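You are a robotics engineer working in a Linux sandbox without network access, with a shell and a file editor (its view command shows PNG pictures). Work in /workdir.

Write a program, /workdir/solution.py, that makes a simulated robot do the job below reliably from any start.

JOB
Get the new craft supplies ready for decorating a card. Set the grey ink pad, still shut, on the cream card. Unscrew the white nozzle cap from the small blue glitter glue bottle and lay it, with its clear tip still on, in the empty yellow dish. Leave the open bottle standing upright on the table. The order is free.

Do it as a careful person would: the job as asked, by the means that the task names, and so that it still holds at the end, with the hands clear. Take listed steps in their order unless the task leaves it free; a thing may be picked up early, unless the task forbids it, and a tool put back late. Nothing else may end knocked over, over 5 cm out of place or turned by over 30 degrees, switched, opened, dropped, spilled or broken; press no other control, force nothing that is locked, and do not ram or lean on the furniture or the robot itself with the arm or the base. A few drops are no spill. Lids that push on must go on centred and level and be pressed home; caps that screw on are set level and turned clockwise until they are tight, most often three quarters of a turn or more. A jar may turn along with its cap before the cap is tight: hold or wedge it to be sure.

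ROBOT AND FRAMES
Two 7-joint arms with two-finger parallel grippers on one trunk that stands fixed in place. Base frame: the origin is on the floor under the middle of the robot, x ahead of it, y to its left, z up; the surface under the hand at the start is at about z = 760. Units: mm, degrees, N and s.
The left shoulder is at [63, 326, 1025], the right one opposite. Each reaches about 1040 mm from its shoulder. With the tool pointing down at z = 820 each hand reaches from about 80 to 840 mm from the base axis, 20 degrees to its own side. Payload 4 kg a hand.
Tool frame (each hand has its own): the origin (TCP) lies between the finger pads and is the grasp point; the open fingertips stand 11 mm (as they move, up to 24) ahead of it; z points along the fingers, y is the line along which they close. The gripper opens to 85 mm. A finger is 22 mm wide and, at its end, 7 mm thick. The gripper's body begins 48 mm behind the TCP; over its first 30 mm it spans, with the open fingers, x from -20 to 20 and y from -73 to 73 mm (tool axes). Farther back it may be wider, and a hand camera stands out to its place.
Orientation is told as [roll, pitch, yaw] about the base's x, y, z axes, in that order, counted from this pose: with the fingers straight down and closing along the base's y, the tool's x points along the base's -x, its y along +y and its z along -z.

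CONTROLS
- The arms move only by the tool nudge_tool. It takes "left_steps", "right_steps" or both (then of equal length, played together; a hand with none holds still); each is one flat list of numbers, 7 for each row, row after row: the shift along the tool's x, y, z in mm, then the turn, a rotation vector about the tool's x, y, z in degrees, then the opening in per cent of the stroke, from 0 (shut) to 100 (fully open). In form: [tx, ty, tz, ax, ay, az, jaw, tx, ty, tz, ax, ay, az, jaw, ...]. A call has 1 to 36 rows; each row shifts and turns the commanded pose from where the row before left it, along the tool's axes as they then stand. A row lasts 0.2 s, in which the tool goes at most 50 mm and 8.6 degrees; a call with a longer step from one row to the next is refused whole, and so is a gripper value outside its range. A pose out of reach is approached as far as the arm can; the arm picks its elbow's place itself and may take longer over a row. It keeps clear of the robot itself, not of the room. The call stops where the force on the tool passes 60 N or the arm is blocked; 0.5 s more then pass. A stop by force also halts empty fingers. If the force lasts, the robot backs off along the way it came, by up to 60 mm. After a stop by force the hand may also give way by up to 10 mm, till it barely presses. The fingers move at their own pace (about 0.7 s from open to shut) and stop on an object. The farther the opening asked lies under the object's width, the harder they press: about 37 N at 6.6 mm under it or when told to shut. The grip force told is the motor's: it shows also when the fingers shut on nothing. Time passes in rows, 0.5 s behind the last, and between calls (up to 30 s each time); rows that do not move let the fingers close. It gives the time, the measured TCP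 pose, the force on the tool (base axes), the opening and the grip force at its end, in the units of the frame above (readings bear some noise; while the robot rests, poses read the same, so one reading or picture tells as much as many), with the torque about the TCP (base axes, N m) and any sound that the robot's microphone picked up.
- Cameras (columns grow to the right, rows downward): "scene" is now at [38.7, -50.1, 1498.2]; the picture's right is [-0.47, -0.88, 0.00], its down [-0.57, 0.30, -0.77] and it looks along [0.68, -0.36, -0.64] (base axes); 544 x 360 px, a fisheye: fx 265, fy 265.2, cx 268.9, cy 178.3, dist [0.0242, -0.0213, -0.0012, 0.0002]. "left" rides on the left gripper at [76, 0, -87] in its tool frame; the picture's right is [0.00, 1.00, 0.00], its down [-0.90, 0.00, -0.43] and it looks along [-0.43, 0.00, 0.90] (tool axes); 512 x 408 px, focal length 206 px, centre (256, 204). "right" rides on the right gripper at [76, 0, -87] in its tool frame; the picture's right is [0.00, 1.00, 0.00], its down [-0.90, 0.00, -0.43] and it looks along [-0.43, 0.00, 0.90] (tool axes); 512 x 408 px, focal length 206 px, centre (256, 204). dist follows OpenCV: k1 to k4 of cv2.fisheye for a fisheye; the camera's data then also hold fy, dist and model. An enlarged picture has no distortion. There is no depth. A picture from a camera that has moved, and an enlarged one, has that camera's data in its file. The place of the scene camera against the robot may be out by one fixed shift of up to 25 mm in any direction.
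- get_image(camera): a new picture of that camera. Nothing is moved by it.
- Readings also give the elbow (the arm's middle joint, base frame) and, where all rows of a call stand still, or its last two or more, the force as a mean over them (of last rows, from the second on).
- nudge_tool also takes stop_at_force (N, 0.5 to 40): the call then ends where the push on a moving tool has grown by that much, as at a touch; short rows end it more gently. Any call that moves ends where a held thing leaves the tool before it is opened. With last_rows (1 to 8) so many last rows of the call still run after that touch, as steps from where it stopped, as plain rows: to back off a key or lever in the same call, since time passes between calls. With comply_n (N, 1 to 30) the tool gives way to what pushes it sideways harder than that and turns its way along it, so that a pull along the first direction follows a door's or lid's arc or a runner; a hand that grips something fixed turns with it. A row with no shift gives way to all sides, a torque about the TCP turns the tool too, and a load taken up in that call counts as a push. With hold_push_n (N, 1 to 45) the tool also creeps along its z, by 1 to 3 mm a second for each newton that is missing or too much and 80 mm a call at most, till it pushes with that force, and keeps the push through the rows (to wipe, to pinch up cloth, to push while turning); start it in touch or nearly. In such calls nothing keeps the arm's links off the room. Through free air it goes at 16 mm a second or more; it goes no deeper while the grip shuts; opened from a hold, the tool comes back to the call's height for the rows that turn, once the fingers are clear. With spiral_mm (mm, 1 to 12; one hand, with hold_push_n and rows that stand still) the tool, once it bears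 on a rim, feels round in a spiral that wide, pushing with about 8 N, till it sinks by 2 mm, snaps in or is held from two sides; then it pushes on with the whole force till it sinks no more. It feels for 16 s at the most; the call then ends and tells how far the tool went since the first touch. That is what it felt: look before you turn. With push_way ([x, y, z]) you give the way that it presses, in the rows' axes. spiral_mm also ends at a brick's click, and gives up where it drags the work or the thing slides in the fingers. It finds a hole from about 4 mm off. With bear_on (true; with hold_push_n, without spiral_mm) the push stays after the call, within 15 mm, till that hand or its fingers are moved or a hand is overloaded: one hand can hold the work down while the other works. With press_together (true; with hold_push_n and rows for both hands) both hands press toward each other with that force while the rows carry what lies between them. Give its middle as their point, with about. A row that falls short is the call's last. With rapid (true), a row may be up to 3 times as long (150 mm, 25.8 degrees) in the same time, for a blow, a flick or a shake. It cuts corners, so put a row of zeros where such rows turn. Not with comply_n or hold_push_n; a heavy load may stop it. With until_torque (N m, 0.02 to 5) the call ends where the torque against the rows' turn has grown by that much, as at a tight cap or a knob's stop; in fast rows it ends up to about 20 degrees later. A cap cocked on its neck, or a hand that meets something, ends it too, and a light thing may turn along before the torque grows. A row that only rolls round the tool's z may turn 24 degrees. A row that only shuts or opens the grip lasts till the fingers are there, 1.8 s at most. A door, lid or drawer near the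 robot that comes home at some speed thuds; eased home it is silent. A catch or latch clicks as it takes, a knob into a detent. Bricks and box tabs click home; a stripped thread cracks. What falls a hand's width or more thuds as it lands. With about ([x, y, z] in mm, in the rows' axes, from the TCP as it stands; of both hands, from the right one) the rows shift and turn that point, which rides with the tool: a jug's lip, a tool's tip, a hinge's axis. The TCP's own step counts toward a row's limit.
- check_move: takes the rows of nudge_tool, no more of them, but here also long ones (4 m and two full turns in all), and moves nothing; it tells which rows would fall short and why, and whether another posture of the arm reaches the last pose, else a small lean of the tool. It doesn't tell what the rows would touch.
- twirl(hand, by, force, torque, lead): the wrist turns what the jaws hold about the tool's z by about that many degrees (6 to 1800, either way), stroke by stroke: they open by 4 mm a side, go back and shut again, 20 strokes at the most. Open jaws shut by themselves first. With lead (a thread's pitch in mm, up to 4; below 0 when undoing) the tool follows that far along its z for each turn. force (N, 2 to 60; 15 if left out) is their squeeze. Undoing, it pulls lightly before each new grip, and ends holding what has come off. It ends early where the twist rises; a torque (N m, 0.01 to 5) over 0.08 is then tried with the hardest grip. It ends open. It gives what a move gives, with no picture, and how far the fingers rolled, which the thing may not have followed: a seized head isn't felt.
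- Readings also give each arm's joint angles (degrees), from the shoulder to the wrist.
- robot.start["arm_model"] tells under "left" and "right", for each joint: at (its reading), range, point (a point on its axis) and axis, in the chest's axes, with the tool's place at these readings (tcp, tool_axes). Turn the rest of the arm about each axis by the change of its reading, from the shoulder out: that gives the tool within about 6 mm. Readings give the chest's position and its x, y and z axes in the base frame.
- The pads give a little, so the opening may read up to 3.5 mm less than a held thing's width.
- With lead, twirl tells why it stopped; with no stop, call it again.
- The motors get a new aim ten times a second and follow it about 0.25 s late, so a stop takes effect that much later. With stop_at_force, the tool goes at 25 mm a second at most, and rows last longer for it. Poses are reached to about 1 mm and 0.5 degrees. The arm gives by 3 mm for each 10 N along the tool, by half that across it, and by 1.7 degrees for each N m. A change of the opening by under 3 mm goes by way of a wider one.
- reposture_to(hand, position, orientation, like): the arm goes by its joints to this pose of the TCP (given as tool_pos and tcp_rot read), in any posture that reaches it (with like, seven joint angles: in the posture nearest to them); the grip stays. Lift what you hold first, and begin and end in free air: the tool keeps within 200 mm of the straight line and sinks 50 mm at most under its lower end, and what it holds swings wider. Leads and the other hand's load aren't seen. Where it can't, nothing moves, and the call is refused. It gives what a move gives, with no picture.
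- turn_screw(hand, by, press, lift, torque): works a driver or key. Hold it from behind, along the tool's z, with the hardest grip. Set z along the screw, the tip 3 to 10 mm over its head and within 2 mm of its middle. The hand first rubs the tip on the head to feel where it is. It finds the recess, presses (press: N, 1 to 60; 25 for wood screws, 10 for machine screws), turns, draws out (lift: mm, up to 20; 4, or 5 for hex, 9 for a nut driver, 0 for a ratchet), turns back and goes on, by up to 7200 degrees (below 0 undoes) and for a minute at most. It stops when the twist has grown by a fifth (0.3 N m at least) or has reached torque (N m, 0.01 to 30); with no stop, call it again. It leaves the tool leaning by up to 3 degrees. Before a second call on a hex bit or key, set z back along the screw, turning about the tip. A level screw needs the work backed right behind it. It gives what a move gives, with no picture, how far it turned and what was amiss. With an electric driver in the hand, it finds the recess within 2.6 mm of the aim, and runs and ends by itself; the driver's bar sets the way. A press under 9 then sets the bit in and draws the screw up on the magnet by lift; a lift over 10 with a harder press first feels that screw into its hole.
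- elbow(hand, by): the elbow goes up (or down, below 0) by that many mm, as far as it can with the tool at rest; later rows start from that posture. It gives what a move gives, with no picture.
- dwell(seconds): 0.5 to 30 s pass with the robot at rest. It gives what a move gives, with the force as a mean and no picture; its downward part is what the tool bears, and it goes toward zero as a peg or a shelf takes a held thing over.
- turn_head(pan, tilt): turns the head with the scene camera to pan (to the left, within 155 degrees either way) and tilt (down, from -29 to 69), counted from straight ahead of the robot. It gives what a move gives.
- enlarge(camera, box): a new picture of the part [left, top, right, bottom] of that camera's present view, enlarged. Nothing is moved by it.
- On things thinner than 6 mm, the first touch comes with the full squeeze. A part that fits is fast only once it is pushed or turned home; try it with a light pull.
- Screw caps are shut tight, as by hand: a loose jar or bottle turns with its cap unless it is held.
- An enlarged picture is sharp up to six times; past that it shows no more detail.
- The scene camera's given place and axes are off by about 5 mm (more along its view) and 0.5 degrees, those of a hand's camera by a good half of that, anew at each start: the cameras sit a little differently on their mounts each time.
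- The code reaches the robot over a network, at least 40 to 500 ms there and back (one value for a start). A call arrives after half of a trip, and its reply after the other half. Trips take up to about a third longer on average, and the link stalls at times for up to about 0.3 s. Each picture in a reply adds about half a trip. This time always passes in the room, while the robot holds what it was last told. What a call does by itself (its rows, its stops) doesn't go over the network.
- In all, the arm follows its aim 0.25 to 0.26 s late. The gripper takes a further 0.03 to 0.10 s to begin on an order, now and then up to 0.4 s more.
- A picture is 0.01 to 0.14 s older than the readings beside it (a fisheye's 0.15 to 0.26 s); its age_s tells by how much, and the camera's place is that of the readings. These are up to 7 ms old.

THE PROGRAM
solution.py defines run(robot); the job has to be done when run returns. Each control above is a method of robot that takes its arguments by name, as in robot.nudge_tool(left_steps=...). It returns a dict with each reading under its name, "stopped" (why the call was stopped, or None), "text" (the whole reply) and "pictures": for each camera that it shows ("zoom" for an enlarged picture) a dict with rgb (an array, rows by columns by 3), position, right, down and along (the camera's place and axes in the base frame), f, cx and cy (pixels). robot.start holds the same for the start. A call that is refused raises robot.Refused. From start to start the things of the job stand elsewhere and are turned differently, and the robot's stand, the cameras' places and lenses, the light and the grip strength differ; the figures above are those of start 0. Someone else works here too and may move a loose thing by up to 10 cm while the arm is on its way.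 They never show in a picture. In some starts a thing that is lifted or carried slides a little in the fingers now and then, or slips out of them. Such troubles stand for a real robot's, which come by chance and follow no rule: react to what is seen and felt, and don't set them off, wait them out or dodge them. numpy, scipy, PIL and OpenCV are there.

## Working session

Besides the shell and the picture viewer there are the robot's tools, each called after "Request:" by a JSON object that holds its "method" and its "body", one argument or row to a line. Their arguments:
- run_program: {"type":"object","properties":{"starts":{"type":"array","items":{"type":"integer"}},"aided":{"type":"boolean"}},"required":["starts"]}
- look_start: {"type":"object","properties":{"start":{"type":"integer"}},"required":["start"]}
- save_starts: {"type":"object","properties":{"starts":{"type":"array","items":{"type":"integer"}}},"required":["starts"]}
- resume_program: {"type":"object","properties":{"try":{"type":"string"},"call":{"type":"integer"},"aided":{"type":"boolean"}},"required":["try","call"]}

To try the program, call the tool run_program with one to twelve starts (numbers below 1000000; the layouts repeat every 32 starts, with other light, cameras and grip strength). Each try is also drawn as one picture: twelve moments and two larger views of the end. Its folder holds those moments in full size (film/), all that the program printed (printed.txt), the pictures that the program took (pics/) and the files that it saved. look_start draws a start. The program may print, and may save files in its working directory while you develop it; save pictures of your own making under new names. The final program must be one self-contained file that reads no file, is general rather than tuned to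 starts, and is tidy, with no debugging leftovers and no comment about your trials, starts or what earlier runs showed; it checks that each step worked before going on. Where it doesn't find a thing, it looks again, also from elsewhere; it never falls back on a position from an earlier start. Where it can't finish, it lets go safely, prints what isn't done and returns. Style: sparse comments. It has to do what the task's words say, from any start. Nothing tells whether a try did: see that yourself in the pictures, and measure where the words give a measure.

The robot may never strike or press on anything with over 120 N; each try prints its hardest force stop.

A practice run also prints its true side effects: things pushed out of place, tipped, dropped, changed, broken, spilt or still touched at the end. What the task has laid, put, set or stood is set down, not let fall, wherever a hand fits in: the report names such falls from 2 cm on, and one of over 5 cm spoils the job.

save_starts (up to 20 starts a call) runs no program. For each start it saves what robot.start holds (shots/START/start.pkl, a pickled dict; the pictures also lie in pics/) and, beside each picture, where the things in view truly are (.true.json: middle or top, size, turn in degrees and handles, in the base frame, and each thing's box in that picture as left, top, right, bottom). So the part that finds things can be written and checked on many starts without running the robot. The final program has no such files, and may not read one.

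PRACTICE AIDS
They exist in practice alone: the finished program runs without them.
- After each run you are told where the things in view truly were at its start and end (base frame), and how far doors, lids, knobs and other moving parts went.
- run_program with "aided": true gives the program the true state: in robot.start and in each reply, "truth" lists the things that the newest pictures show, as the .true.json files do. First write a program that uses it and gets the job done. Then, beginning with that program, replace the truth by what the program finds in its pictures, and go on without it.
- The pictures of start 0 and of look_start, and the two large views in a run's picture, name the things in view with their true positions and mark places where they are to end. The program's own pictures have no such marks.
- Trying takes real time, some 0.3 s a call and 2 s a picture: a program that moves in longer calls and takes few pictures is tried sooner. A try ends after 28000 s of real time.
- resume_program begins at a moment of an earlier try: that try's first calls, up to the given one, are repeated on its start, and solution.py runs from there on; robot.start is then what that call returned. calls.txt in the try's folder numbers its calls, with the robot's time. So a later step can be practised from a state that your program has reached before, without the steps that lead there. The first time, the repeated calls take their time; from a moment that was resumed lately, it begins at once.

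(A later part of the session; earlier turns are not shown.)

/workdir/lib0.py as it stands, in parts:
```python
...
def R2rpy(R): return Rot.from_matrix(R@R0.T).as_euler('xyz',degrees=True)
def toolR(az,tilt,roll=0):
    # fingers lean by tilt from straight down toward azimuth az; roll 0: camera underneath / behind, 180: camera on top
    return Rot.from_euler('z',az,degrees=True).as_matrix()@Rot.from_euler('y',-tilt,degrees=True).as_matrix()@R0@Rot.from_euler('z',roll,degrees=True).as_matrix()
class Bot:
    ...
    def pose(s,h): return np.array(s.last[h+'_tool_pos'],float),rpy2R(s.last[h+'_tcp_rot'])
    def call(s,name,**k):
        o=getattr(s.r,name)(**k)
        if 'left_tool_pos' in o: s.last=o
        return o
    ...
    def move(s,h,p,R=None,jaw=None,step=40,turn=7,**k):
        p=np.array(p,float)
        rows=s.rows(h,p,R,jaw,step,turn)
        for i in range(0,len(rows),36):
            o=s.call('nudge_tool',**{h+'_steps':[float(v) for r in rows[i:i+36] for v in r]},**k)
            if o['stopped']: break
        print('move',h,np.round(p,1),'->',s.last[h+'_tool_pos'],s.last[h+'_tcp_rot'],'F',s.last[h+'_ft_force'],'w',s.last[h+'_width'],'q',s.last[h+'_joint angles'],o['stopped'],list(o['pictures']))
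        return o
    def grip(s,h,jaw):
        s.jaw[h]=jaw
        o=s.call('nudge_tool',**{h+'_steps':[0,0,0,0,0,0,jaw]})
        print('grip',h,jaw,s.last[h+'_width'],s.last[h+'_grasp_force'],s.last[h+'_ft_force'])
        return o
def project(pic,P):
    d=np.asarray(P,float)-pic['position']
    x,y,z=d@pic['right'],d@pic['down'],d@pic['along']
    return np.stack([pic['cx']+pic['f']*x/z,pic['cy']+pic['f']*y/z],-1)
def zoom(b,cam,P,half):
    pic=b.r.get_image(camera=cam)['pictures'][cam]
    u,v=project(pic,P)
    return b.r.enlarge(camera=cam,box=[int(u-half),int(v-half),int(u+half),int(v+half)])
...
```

View /workdir/tmp/a.png

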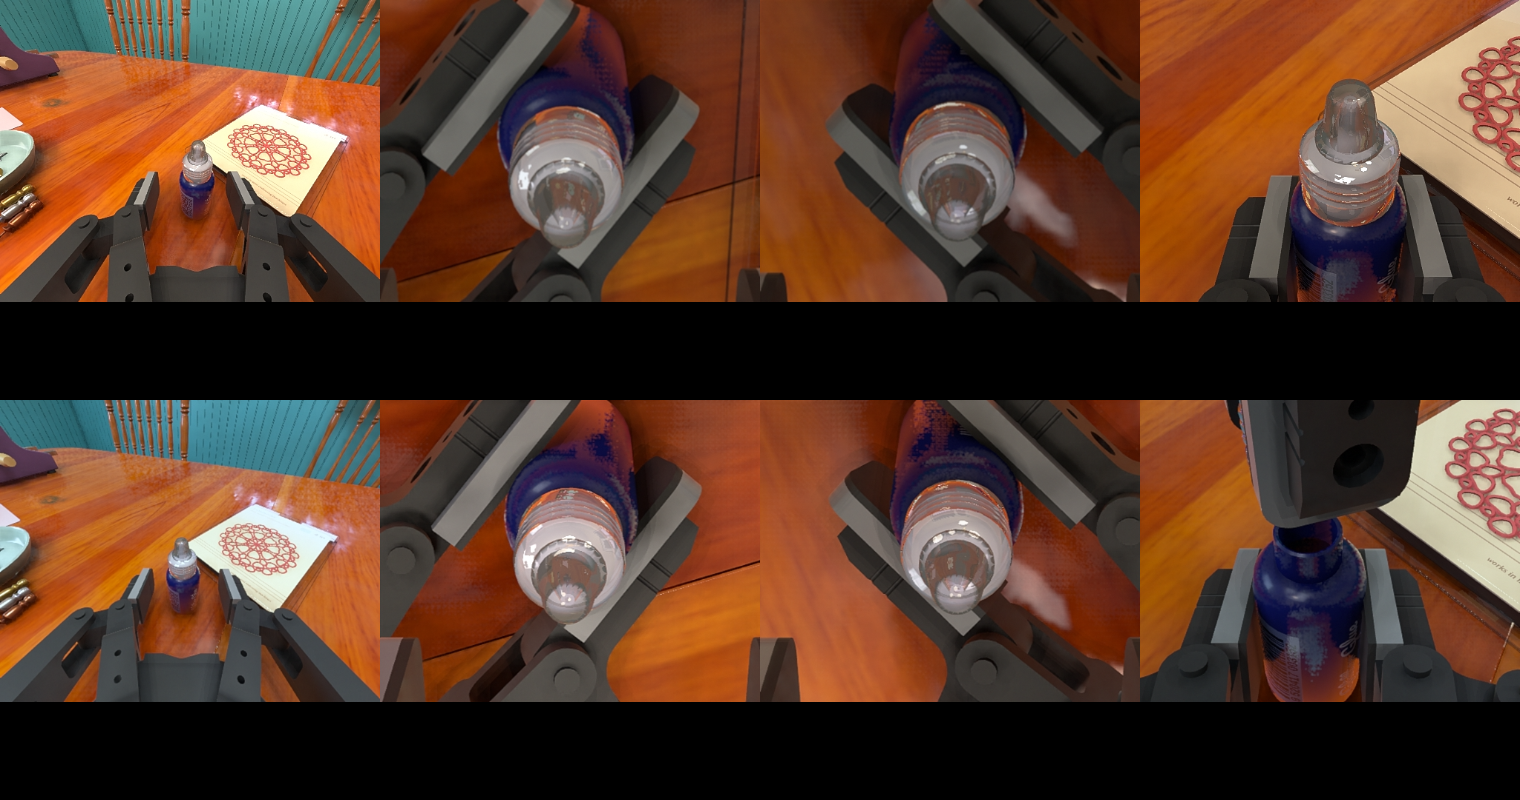

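```bash
cd /workdir; cp solution.py aided1.py; cat lib0.py > solution.py; cat >> solution.py <<'E'
def run(robot):
    b=Bot(robot); L=[]
    b.move('left',[520,250,950],toolR(0,0))
    R=toolR(90,115.4,180)
    b.call('reposture_to',hand='right',position=[520,-130,1000],orientation=list(R2rpy(toolR(90,100,180))),like=[-20,60,0,100,80,-55,0])
    for az,jaw in ((0,65),(-90,65),(-90,30),(-90,100)):
        b.move('left',[520,250,950],toolR(az,0),jaw=jaw); b.grip('left',jaw)
        pic=robot.enlarge(camera='right',box=[156,80,356,260])['pictures']['zoom']
        L.append((pic,b.pose('left')))
    pickle.dump(L,open('log.pkl','wb'))
E
```

```text
(no output)
```

Request:
{"method": "run_program", "body": {
  "starts": [2]
}}

```text
start 2: the program crashed; ended at 1 s after 2 calls; force stops 0; side effects: none; picture: runs/008_start2/film.png
truly, at the start (base frame, mm): ink pad middle [630.0, 33.0, 769.0], turned -108.0 degrees; card blank middle [430.0, -47.0, 760.0], turned 177.0 degrees; glitter glue bottle middle [689.0, 52.0, 787.0], turned -32.0 degrees; sorting dish top [322.0, -27.0, 764.0], turned 2.0 degrees; beaded stick pin middle [518.0, 257.0, 812.0], turned -90.0 degrees; beaded stick pin middle [517.0, 227.0, 812.0], turned -90.0 degrees; beaded stick pin middle [518.0, 197.0, 812.0], turned -90.0 degrees; stick pin stand middle [502.0, 212.0, 780.0], turned -90.0 degrees; rubber stamp middle [495.0, 325.0, 774.0], turned -84.0 degrees; pin clutch middle [543.0, 196.0, 763.0], turned -90.0 degrees; pin clutch middle [539.0, 180.0, 763.0], turned -87.0 degrees; flower charm middle [587.0, 252.0, 766.0], turned -61.0 degrees; tassel pack lid middle [522.0, -187.0, 769.0], turned to -0.0 degrees (shut 0.0, open 168.0); rubber stamp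 middle [499.0, 373.0, 774.0], turned -98.0 degrees; tassel chain middle [505.0, -204.0, 764.0], turned to 0.0 degrees (shut 0.0, open 75.0); tassel chain middle [508.0, -195.0, 764.0], turned to 0.0 degrees (shut 0.0, open 75.0)
truly, at the end (base frame, mm): ink pad middle [630.0, 33.0, 769.0], turned -108.0 degrees; card blank middle [430.0, -47.0, 760.0], turned 177.0 degrees; glitter glue bottle middle [689.0, 52.0, 787.0], turned -32.0 degrees; sorting dish top [322.0, -27.0, 764.0], turned 2.0 degrees; beaded stick pin middle [518.0, 257.0, 812.0], turned -90.0 degrees; beaded stick pin middle [517.0, 227.0, 812.0], turned -90.0 degrees; beaded stick pin middle [518.0, 197.0, 812.0], turned -90.0 degrees; stick pin stand middle [502.0, 212.0, 780.0], turned -90.0 degrees; rubber stamp middle [495.0, 325.0, 774.0], turned -84.0 degrees; pin clutch middle [543.0, 196.0, 763.0], turned -90.0 degrees; flower charm middle [587.0, 252.0, 766.0], turned -61.0 degrees; pin clutch middle [539.0, 180.0, 763.0], turned -87.0 degrees; leaf charm middle [594.0, 282.0, 765.0], turned -151.0 degrees; charm dish middle [605.0, 262.0, 770.0], turned -90.0 degrees; heart charm middle [615.0, 244.0, 765.0], turned 29.0 degrees; pin clutch middle [540.0, 159.0, 763.0], turned -81.0 degrees
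truly, parts that move: tassel pack lid turns from 0 (shut) to 168 (open) degrees: -0 at the start, -0 to -0 on the way, -0 at the end; tassel chain turns from 0 (shut) to 75 (open) degrees: 0 at the start, 0 to 0 on the way, 0 at the end; tassel chain turns from 0 (shut) to 75 (open) degrees: 0 at the start, 0 to 0 on the way, 0 at the end
move left [520. 250. 950.] -> [519.4, 248.8, 948.8] [0.0, 0.1, 0.0] F [0.3, 0.7, 0.4] w 85.3 q [-17.3, 33.3, -43.6, 89.6, 24.2, 67.1, 148.8] None []
Traceback (most recent call last):
  File "solution.py", line 55, in run
    b.call('reposture_to',hand='right',position=[520,-130,1000],orientation=list(R2rpy(toolR(90,100,180))),like=[-20,60,0,100,80,-55,0])
    ~~~~~~^^^^^^^^^^^^^^^^^^^^^^^^^^^^^^^^^^^^^^^^^^^^^^^^^^^^^^^^^^^^^^^^^^^^^^^^^^^^^^^^^^^^^^^^^^^^^^^^^^^^^^^^^^^^^^^^^^^^^^^^^^^^^^
  File "solution.py", line 14, in call
    o=getattr(s.r,name)(**k)
Refused: it found no way there; nothing moved
```

```bash
cd /workdir; cat lib0.py > solution.py; cat >> solution.py <<'E'
def run(robot):
    b=Bot(robot); L=[]
    b.move('left',[680,180,930],toolR(0,0))
    b.call('reposture_to',hand='right',position=[600,-100,980],orientation=list(R2rpy(toolR(45,75,180))),like=[25,60,0,100,0,-55,0])
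    b.move('right',[590,-40,960],toolR(60,100,180))
    for az,jaw in ((65,65),(-25,65),(-25,30),(-25,100)):
        b.move('left',[680,180,930],toolR(az,0),jaw=jaw); b.grip('left',jaw)
        pic=zoom(b,'right',[680,180,1020],100)['pictures']['zoom']
        L.append((pic,b.pose('left')))
    pickle.dump(L,open('log.pkl','wb'))
E
```

```text
(no output)
```

Request:
{"method": "run_program", "body": {
  "starts": [2],
  "aided": true
}}

```text
start 2: the program ran to its end; ended at 28 s after 19 calls; force stops 0; side effects: none; picture: runs/009_start2/film.png
truly, at the start (base frame, mm): ink pad middle [630.0, 33.0, 769.0], turned -108.0 degrees; card blank middle [430.0, -47.0, 760.0], turned 177.0 degrees; glitter glue bottle middle [689.0, 52.0, 787.0], turned -32.0 degrees; sorting dish top [322.0, -27.0, 764.0], turned 2.0 degrees; beaded stick pin middle [518.0, 257.0, 812.0], turned -90.0 degrees; beaded stick pin middle [517.0, 227.0, 812.0], turned -90.0 degrees; beaded stick pin middle [518.0, 197.0, 812.0], turned -90.0 degrees; stick pin stand middle [502.0, 212.0, 780.0], turned -90.0 degrees; rubber stamp middle [495.0, 325.0, 774.0], turned -84.0 degrees; pin clutch middle [543.0, 196.0, 763.0], turned -90.0 degrees; pin clutch middle [539.0, 180.0, 763.0], turned -87.0 degrees; flower charm middle [587.0, 252.0, 766.0], turned -61.0 degrees; tassel pack lid middle [522.0, -187.0, 769.0], turned to -0.0 degrees (shut 0.0, open 168.0); rubber stamp middle [499.0, 373.0, 774.0], turned -98.0 degrees; tassel chain middle [505.0, -204.0, 764.0], turned to 0.0 degrees (shut 0.0, open 75.0); tassel chain middle [508.0, -195.0, 764.0], turned to 0.0 degrees (shut 0.0, open 75.0)
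truly, at the end (base frame, mm): ink pad middle [630.0, 33.0, 769.0], turned -108.0 degrees; card blank middle [430.0, -47.0, 760.0], turned 177.0 degrees; glitter glue bottle middle [689.0, 52.0, 787.0], turned -32.0 degrees; sorting dish top [322.0, -27.0, 764.0], turned 2.0 degrees; nozzle cap middle [689.0, 52.0, 819.0], turned -32.0 degrees; stick pin blank middle [585.0, 196.0, 763.0], turned -90.0 degrees; stick pin blank middle [581.0, 182.0, 763.0], turned -87.0 degrees; stick pin blank middle [581.0, 165.0, 763.0], turned -81.0 degrees; heart charm middle [615.0, 244.0, 765.0], turned 29.0 degrees; beaded stick pin middle [518.0, 197.0, 812.0], turned -90.0 degrees; beaded stick pin middle [517.0, 227.0, 812.0], turned -90.0 degrees; star charm middle [623.0, 272.0, 765.0], turned 119.0 degrees; charm dish middle [605.0, 262.0, 770.0], turned -90.0 degrees; ink pad lid middle [630.0, 33.0, 777.0], turned -108.0 degrees; flower charm middle [587.0, 252.0, 766.0], turned -61.0 degrees; beaded stick pin middle [518.0, 257.0, 812.0], turned -90.0 degrees
truly, parts that move: tassel pack lid turns from 0 (shut) to 168 (open) degrees: -0 at the start, -0 to -0 on the way, -0 at the end; tassel chain turns from 0 (shut) to 75 (open) degrees: 0 at the start, 0 to 0 on the way, 0 at the end; tassel chain turns from 0 (shut) to 75 (open) degrees: 0 at the start, 0 to 0 on the way, 0 at the end
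move left [680. 180. 930.] -> [679.0, 178.5, 932.0] [0.0, 0.0, 0.0] F [0.2, 0.9, 0.1] w 85.3 q [1.1, 55.4, -37.7, 47.0, 30.4, 84.8, 152.2] None []
move right [590. -40. 960.] -> [591.4, -40.8, 960.9] [-179.3, 80.0, 60.4] F [0.1, -0.5, -0.2] w 85.2 q [-15.5, 67.1, -26.5, 115.9, 63.9, -78.5, 11.1] None []
move left [680. 180. 930.] -> [681.4, 182.0, 927.5] [0.1, -0.1, 65.0] F [0.3, 0.3, 0.2] w 55.2 q [4.6, 53.7, -25.0, 47.2, 20.2, 82.5, 92.1] None []
grip left 65 55.2 0.0 [-0.1, -0.4, 0.4]
move left [680. 180. 930.] -> [679.2, 179.8, 930.7] [-0.2, 0.0, -25.1] F [0.1, 0.2, -0.2] w 55.2 q [-0.6, 56.7, -43.3, 47.1, 34.9, 85.8, 175.5] None []
grip left 65 55.2 0.1 [0.2, 0.3, 1.2]
move left [680. 180. 930.] -> [680.5, 179.9, 930.3] [-0.2, 0.0, -25.0] F [-0.4, 0.5, 0.1] w 25.1 q [-0.5, 56.9, -43.2, 46.6, 34.8, 86.0, 175.6] None []
grip left 30 25.1 0.1 [0.2, -0.1, 0.6]
move left [680. 180. 930.] -> [679.8, 180.4, 929.6] [0.2, 0.0, -25.0] F [1.0, -0.7, 0.6] w 85.1 q [-0.4, 56.7, -43.0, 47.1, 35.1, 85.7, 175.3] None []
grip left 100 85.1 0.0 [-1.0, 0.1, -0.2]
```

```bash
cd /workdir; python3 - <<'E'
import pickle,cv2,numpy as np,glob
from lib0 import *
L=pickle.load(open(sorted(glob.glob('runs/*_start2/log.pkl'))[-1],'rb'))
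ims=[]
for i,(pic,(p,R)) in enumerate(L):
    ax=R[:,1] if i==0 else R[:,0]
    if i==0: ax=R[:,1]
    a,z=np.meshgrid(np.arange(-110,110,.5),np.arange(-230,35,.5))
    uv=project(pic,p+a[...,None]*ax+z[...,None]*R[:,2]).astype(np.float32)
    im=cv2.remap(pic['rgb'][:,:,::-1],uv[...,0],uv[...,1],1)
    im=(255*(im/255.)**.6).astype(np.uint8)
    for g in range(-100,101,20): cv2.line(im,(2*(g+110),0),(2*(g+110),530),(0,255,0) if g==0 else (0,160,0),1); cv2.putText(im,str(g),(2*(g+110)-10,10),0,.3,(255,255,255))
    for g in range(-220,31,20): cv2.line(im,(0,2*(g+230)),(440,2*(g+230)),(0,160,0),1); cv2.putText(im,str(g),(0,2*(g+230)),0,.35,(255,255,255))
    ims.append(im)
cv2.imwrite('tmp/a.png',np.hstack(ims[:3]))
E
```

```text
(no output)
```

View /workdir/tmp/a.png

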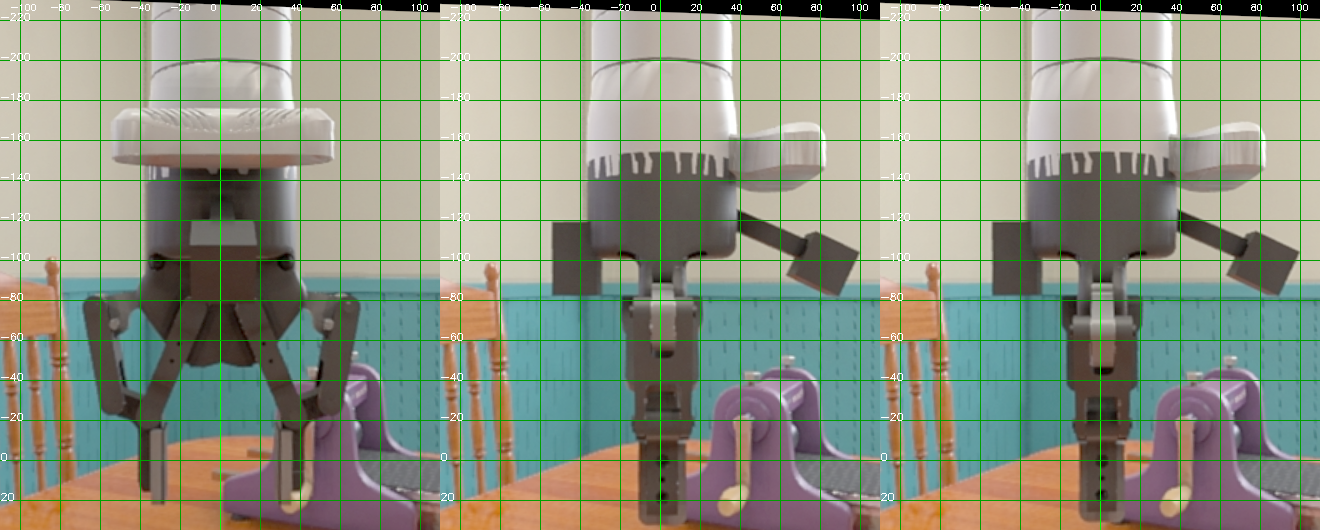

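```bash
cd /workdir; cat > data.py <<'E'
import pickle,json,glob,numpy as np,cv2
from lib0 import *
def world(s):
    T={}
    for c in ['scene','left','right']:
        for t in json.load(open(f'shots/{s}/pics/000_{c}.true.json'))['things']:
            p=np.array(t.get('centre',t.get('top')),float)
            if t['name']=='glitter glue bottle': T['bottle']=p
            if t['name']=='sorting dish': T['dish']=p
            if t['name']=='card blank' and p[1]<300: T['card']=p;T['card_yaw']=t['yaw']
    T['pad']=T['bottle']+[-59,-19,-18];T['green']=T['bottle']+[-309,-202,-18];T['pink']=T['bottle']+[-74,338,-27]
    return T
def starts():
    for f in sorted(glob.glob('shots/*/start.pkl'),key=lambda f:int(f.split('/')[1])):
        s=int(f.split('/')[1]); yield s,pickle.load(open(f,'rb')),world(s%32)
def rect(pic,c,z,half,res,yaw=0):
    a,b=np.meshgrid(np.arange(-half,half,res),np.arange(-half,half,res));t=np.radians(yaw)
    P=np.stack([c[0]+a*np.cos(t)-b*np.sin(t),c[1]+a*np.sin(t)+b*np.cos(t),a*0+z],-1)
    uv=project(pic,P).astype(np.float32)
    return cv2.remap(pic['rgb'],uv[...,0],uv[...,1],1)
E
python3 - <<'E'
from data import *
ims=[];im2=[]
for s in (2,8,11):
    L=pickle.load(open(f'runs/007_start{s}/log.pkl','rb'));W=world(s)
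    r=[r for r in L if r['tag']=='pad hover'][0]
    im=rect(r['zoom'],W['pad'],783,30,.125,-108)[:,:,::-1].copy()
    for g in range(-25,26,5): cv2.line(im,(int((g+30)*8),0),(int((g+30)*8),12),(0,255,0));cv2.line(im,(0,int((g+30)*8)),(12,int((g+30)*8)),(0,255,0))
    ims.append(im)
    r=[r for r in L if r['tag']=='bottle hover'][0]
    pic=r['zoom'];B=W['bottle'];im=pic['rgb'][:,:,::-1].copy()
    t=np.linspace(0,6.283,60)
    for z,rad in ((760,11.5),(800,12),(807,9.4),(818,9.4),(821,5.5),(833,3)):
        cv2.polylines(im,[np.int32(project(pic,np.c_[B[0]+rad*np.cos(t),B[1]+rad*np.sin(t),t*0+z]))],True,(0,255,0),1)
    im2.append(cv2.resize(im[:,52:460],(480,480)))
cv2.imwrite('tmp/a.png',np.vstack([np.hstack(ims),np.hstack(im2)]))
np.set_printoptions(precision=2,suppress=True,linewidth=200)
S={}
for s,d,W in starts():
    for c in ('left','right'):
        pic=d['pictures'][c]
        for k,z,h in (('card',760,30),('pink',760,30),('dish',765,30)):
            u,v=project(pic,[*W[k][:2],z])
            if 20<u<490 and 20<v<235 or (k=='pink' and 200<u<330 and v<270):
                S.setdefault(k,[]).append(np.median(rect(pic,W[k],z,h,2).reshape(-1,3),0))
        S.setdefault('table',[]).append(np.median(pic['rgb'][60:230].reshape(-1,3),0))
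for k,v in S.items():
    v=np.array(v,float);R,G,B=v.T
    print(k,len(v));
    for n,f in (('R',R),('G/R',G/R),('B/R',B/R),('g',(G-(R+B)/2)/G)): print('   ',n,np.percentile(f,[0,5,25,50,75,95,100]))
E
```

```text
card 62
    R [179.   214.15 236.25 252.   255.   255.   255.  ]
    G/R [0.91 0.94 0.98 1.   1.   1.02 1.09]
    B/R [0.81 0.86 0.92 0.98 1.   1.01 1.19]
    g [-0.01 -0.    0.    0.01  0.02  0.03  0.05]
pink 30
    R [175.   213.25 239.75 251.5  255.   255.   255.  ]
    G/R [0.8  0.83 0.86 0.92 0.97 1.   1.  ]
    B/R [0.75 0.81 0.88 0.93 0.97 1.   1.  ]
    g [-0.11 -0.1  -0.08 -0.05 -0.02  0.    0.  ]
dish 46
    R [198.   204.25 226.5  240.   254.   255.   255.  ]
    G/R [0.8  0.82 0.85 0.88 0.91 0.97 1.  ]
    B/R [0.46 0.49 0.54 0.56 0.6  0.68 0.7 ]
    g [0.07 0.08 0.1  0.11 0.12 0.16 0.17]
table 64
    R [143.   162.45 177.75 192.5  214.75 236.25 252.  ]
    G/R [0.42 0.43 0.45 0.46 0.48 0.51 0.53]
    B/R [0.11 0.13 0.15 0.17 0.18 0.2  0.22]
    g [-0.36 -0.32 -0.29 -0.26 -0.23 -0.17 -0.13]
```

View /workdir/tmp/a.png

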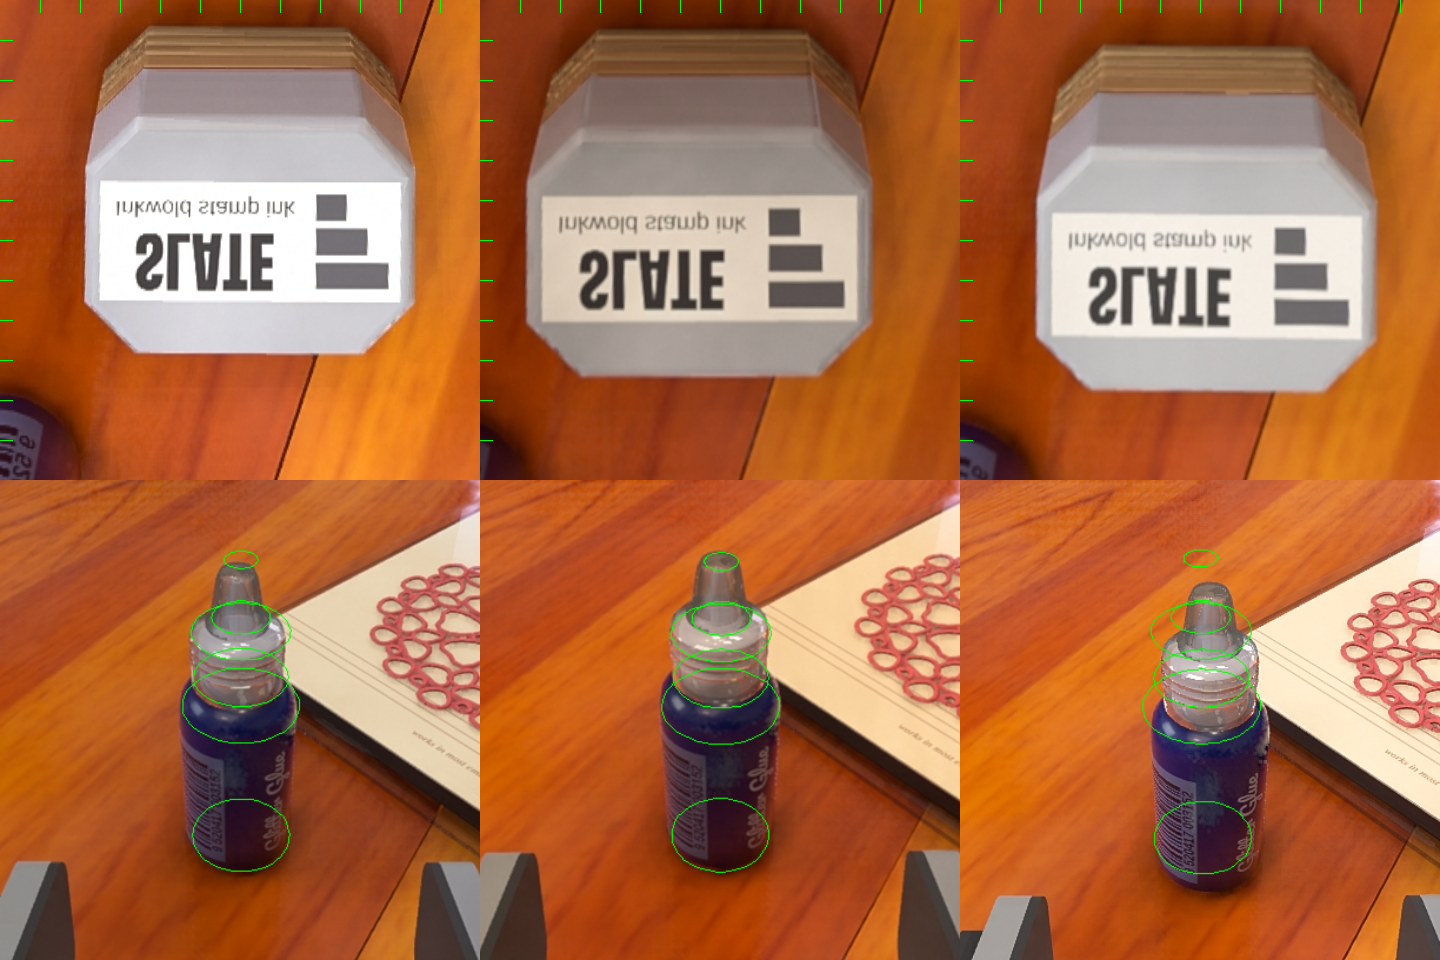

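```bash
cd /workdir; python3 - <<'E'
from data import *
np.set_printoptions(precision=0,suppress=True,linewidth=200)
for s in (1,2,3,8,11,13):
    L=pickle.load(open(f'runs/007_start{s}/log.pkl','rb'));W=world(s)
    out=[]
    for r in L:
        if r['tag'] in('survey','pad over','pad placed'):
            for k in ('pic','zoom'):
                if k in r:
                    im=rect(r[k],W['card'],760,38,2).reshape(-1,3);im=im[im.min(1)>150]
                    if len(im)>100: out.append(f"{r['tag'][:6]}-{r['cam'][0]}{k[0]}{np.median(im,0)}")
    print(s,' '.join(out))
E
cat > tmp/fish.py <<'E'
import sys;sys.path.insert(0,'.')
from data import *
np.set_printoptions(precision=0,suppress=True,linewidth=200)
def fproj(p,P):
    d=np.array(P)-p['position'];x,y,z=d@p['right'],d@p['down'],d@p['along'];r=np.hypot(x,y);t=np.arctan2(r,z);k=p['dist'];t=t*(1+k[0]*t**2+k[1]*t**4+k[2]*t**6+k[3]*t**8)
    return int(p['cx']+p['f']*t*x/r),int(p['cy']+p['fy']*t*y/r)
for s,d,W in starts():
    p=d['pictures']['scene'];o=[]
    for k in('card','pink'):
        u,v=fproj(p,W[k]); o.append(np.median(p['rgb'][max(v-3,0):v+4,max(u-3,0):u+4].reshape(-1,3),0))
    print(s,*o,end=' | ')
E
python3 tmp/fish.py 2>/dev/null
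```

```text
1 survey-lp[245. 239. 228.] survey-rp[223. 246. 253.] survey-lp[255. 254. 242.] survey-rp[235. 255. 255.] pad ov-lp[220. 203. 179.] pad pl-lp[229. 217. 200.] pad pl-lz[230. 215. 193.]
2 survey-lp[255. 255. 255.] survey-rp[254. 251. 239.] survey-lp[255. 255. 255.] survey-rp[231. 228. 218.] pad ov-lp[247. 232. 208.] pad pl-lp[254. 253. 236.] pad pl-lz[236. 221. 200.]
3 survey-lp[202. 200. 186.] survey-rp[255. 255. 247.] survey-lp[211. 209. 194.] survey-rp[255. 255. 254.] pad ov-lp[188. 180. 160.] pad pl-lp[188. 182. 167.] pad pl-lz[184. 176. 156.]
8 survey-lp[252. 235. 208.] survey-rp[255. 254. 227.] survey-lp[244. 225. 196.] survey-rp[255. 255. 228.] pad ov-lp[219. 195. 165.] pad pl-lp[208. 188. 163.] pad pl-lz[208. 188. 164.]
11 survey-lp[247. 241. 231.] survey-rp[252. 247. 245.] pad ov-lp[226. 213. 189.] pad pl-lp[240. 229. 214.] pad pl-lz[228. 214. 193.]
13 survey-lp[216. 209. 201.] survey-rp[237. 237. 236.] survey-lp[201. 194. 187.] survey-rp[255. 255. 255.] pad ov-lp[187. 177. 167.] pad pl-lp[193. 185. 177.] pad pl-lz[172. 167. 165.]
0 [255. 255. 239.] [255. 218. 223.] | 1 [235. 234. 223.] [231. 197. 202.] | 2 [239. 234. 220.] [225. 191. 197.] | 3 [206. 192. 172.] [186. 145. 141.] | 4 [248. 238. 220.] [237. 197. 200.] | 5 [255. 255. 255.] [255. 255. 255.] | 6 [208. 201. 194.] [193. 157. 168.] | 7 [224. 211. 199.] [235. 197. 205.] | 8 [229. 212. 183.] [222. 176. 165.] | 9 [245. 239. 224.] [242. 208. 210.] | 10 [255. 255. 255.] [255. 248. 251.] | 11 [255. 255. 254.] [251. 221. 228.] | 12 [249. 251. 242.] [251. 226. 237.] | 13 [208. 201. 197.] [203. 170. 184.] | 14 [232. 229. 219.] [235. 206. 211.] | 15 [226. 212. 188.] [221. 175. 166.] | 16 [230. 219. 204.] [231. 193. 197.] | 17 [216. 221. 220.] [199. 176. 194.] | 18 [250. 251. 249.] [255. 244. 248.] | 19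 [236. 226. 205.] [243. 203. 198.] | 20 [242. 240. 223.] [244. 210. 206.] | 21 [235. 222. 201.] [224. 183. 182.] | 22 [250. 239. 223.] [245. 202. 202.] | 23 [247. 249. 250.] [250. 238. 243.] | 24 [255. 255. 255.] [255. 255. 255.] | 25 [255. 249. 237.] [250. 215. 219.] | 26 [255. 255. 255.] [255. 240. 246.] | 27 [229. 228. 227.] [232. 216. 223.] | 28 [255. 247. 233.] [255. 229. 227.] | 29 [249. 246. 243.] [249. 227. 235.] | 30 [233. 231. 227.] [228. 199. 206.] | 31 [227. 226. 219.] [228. 216. 214.] | 
```

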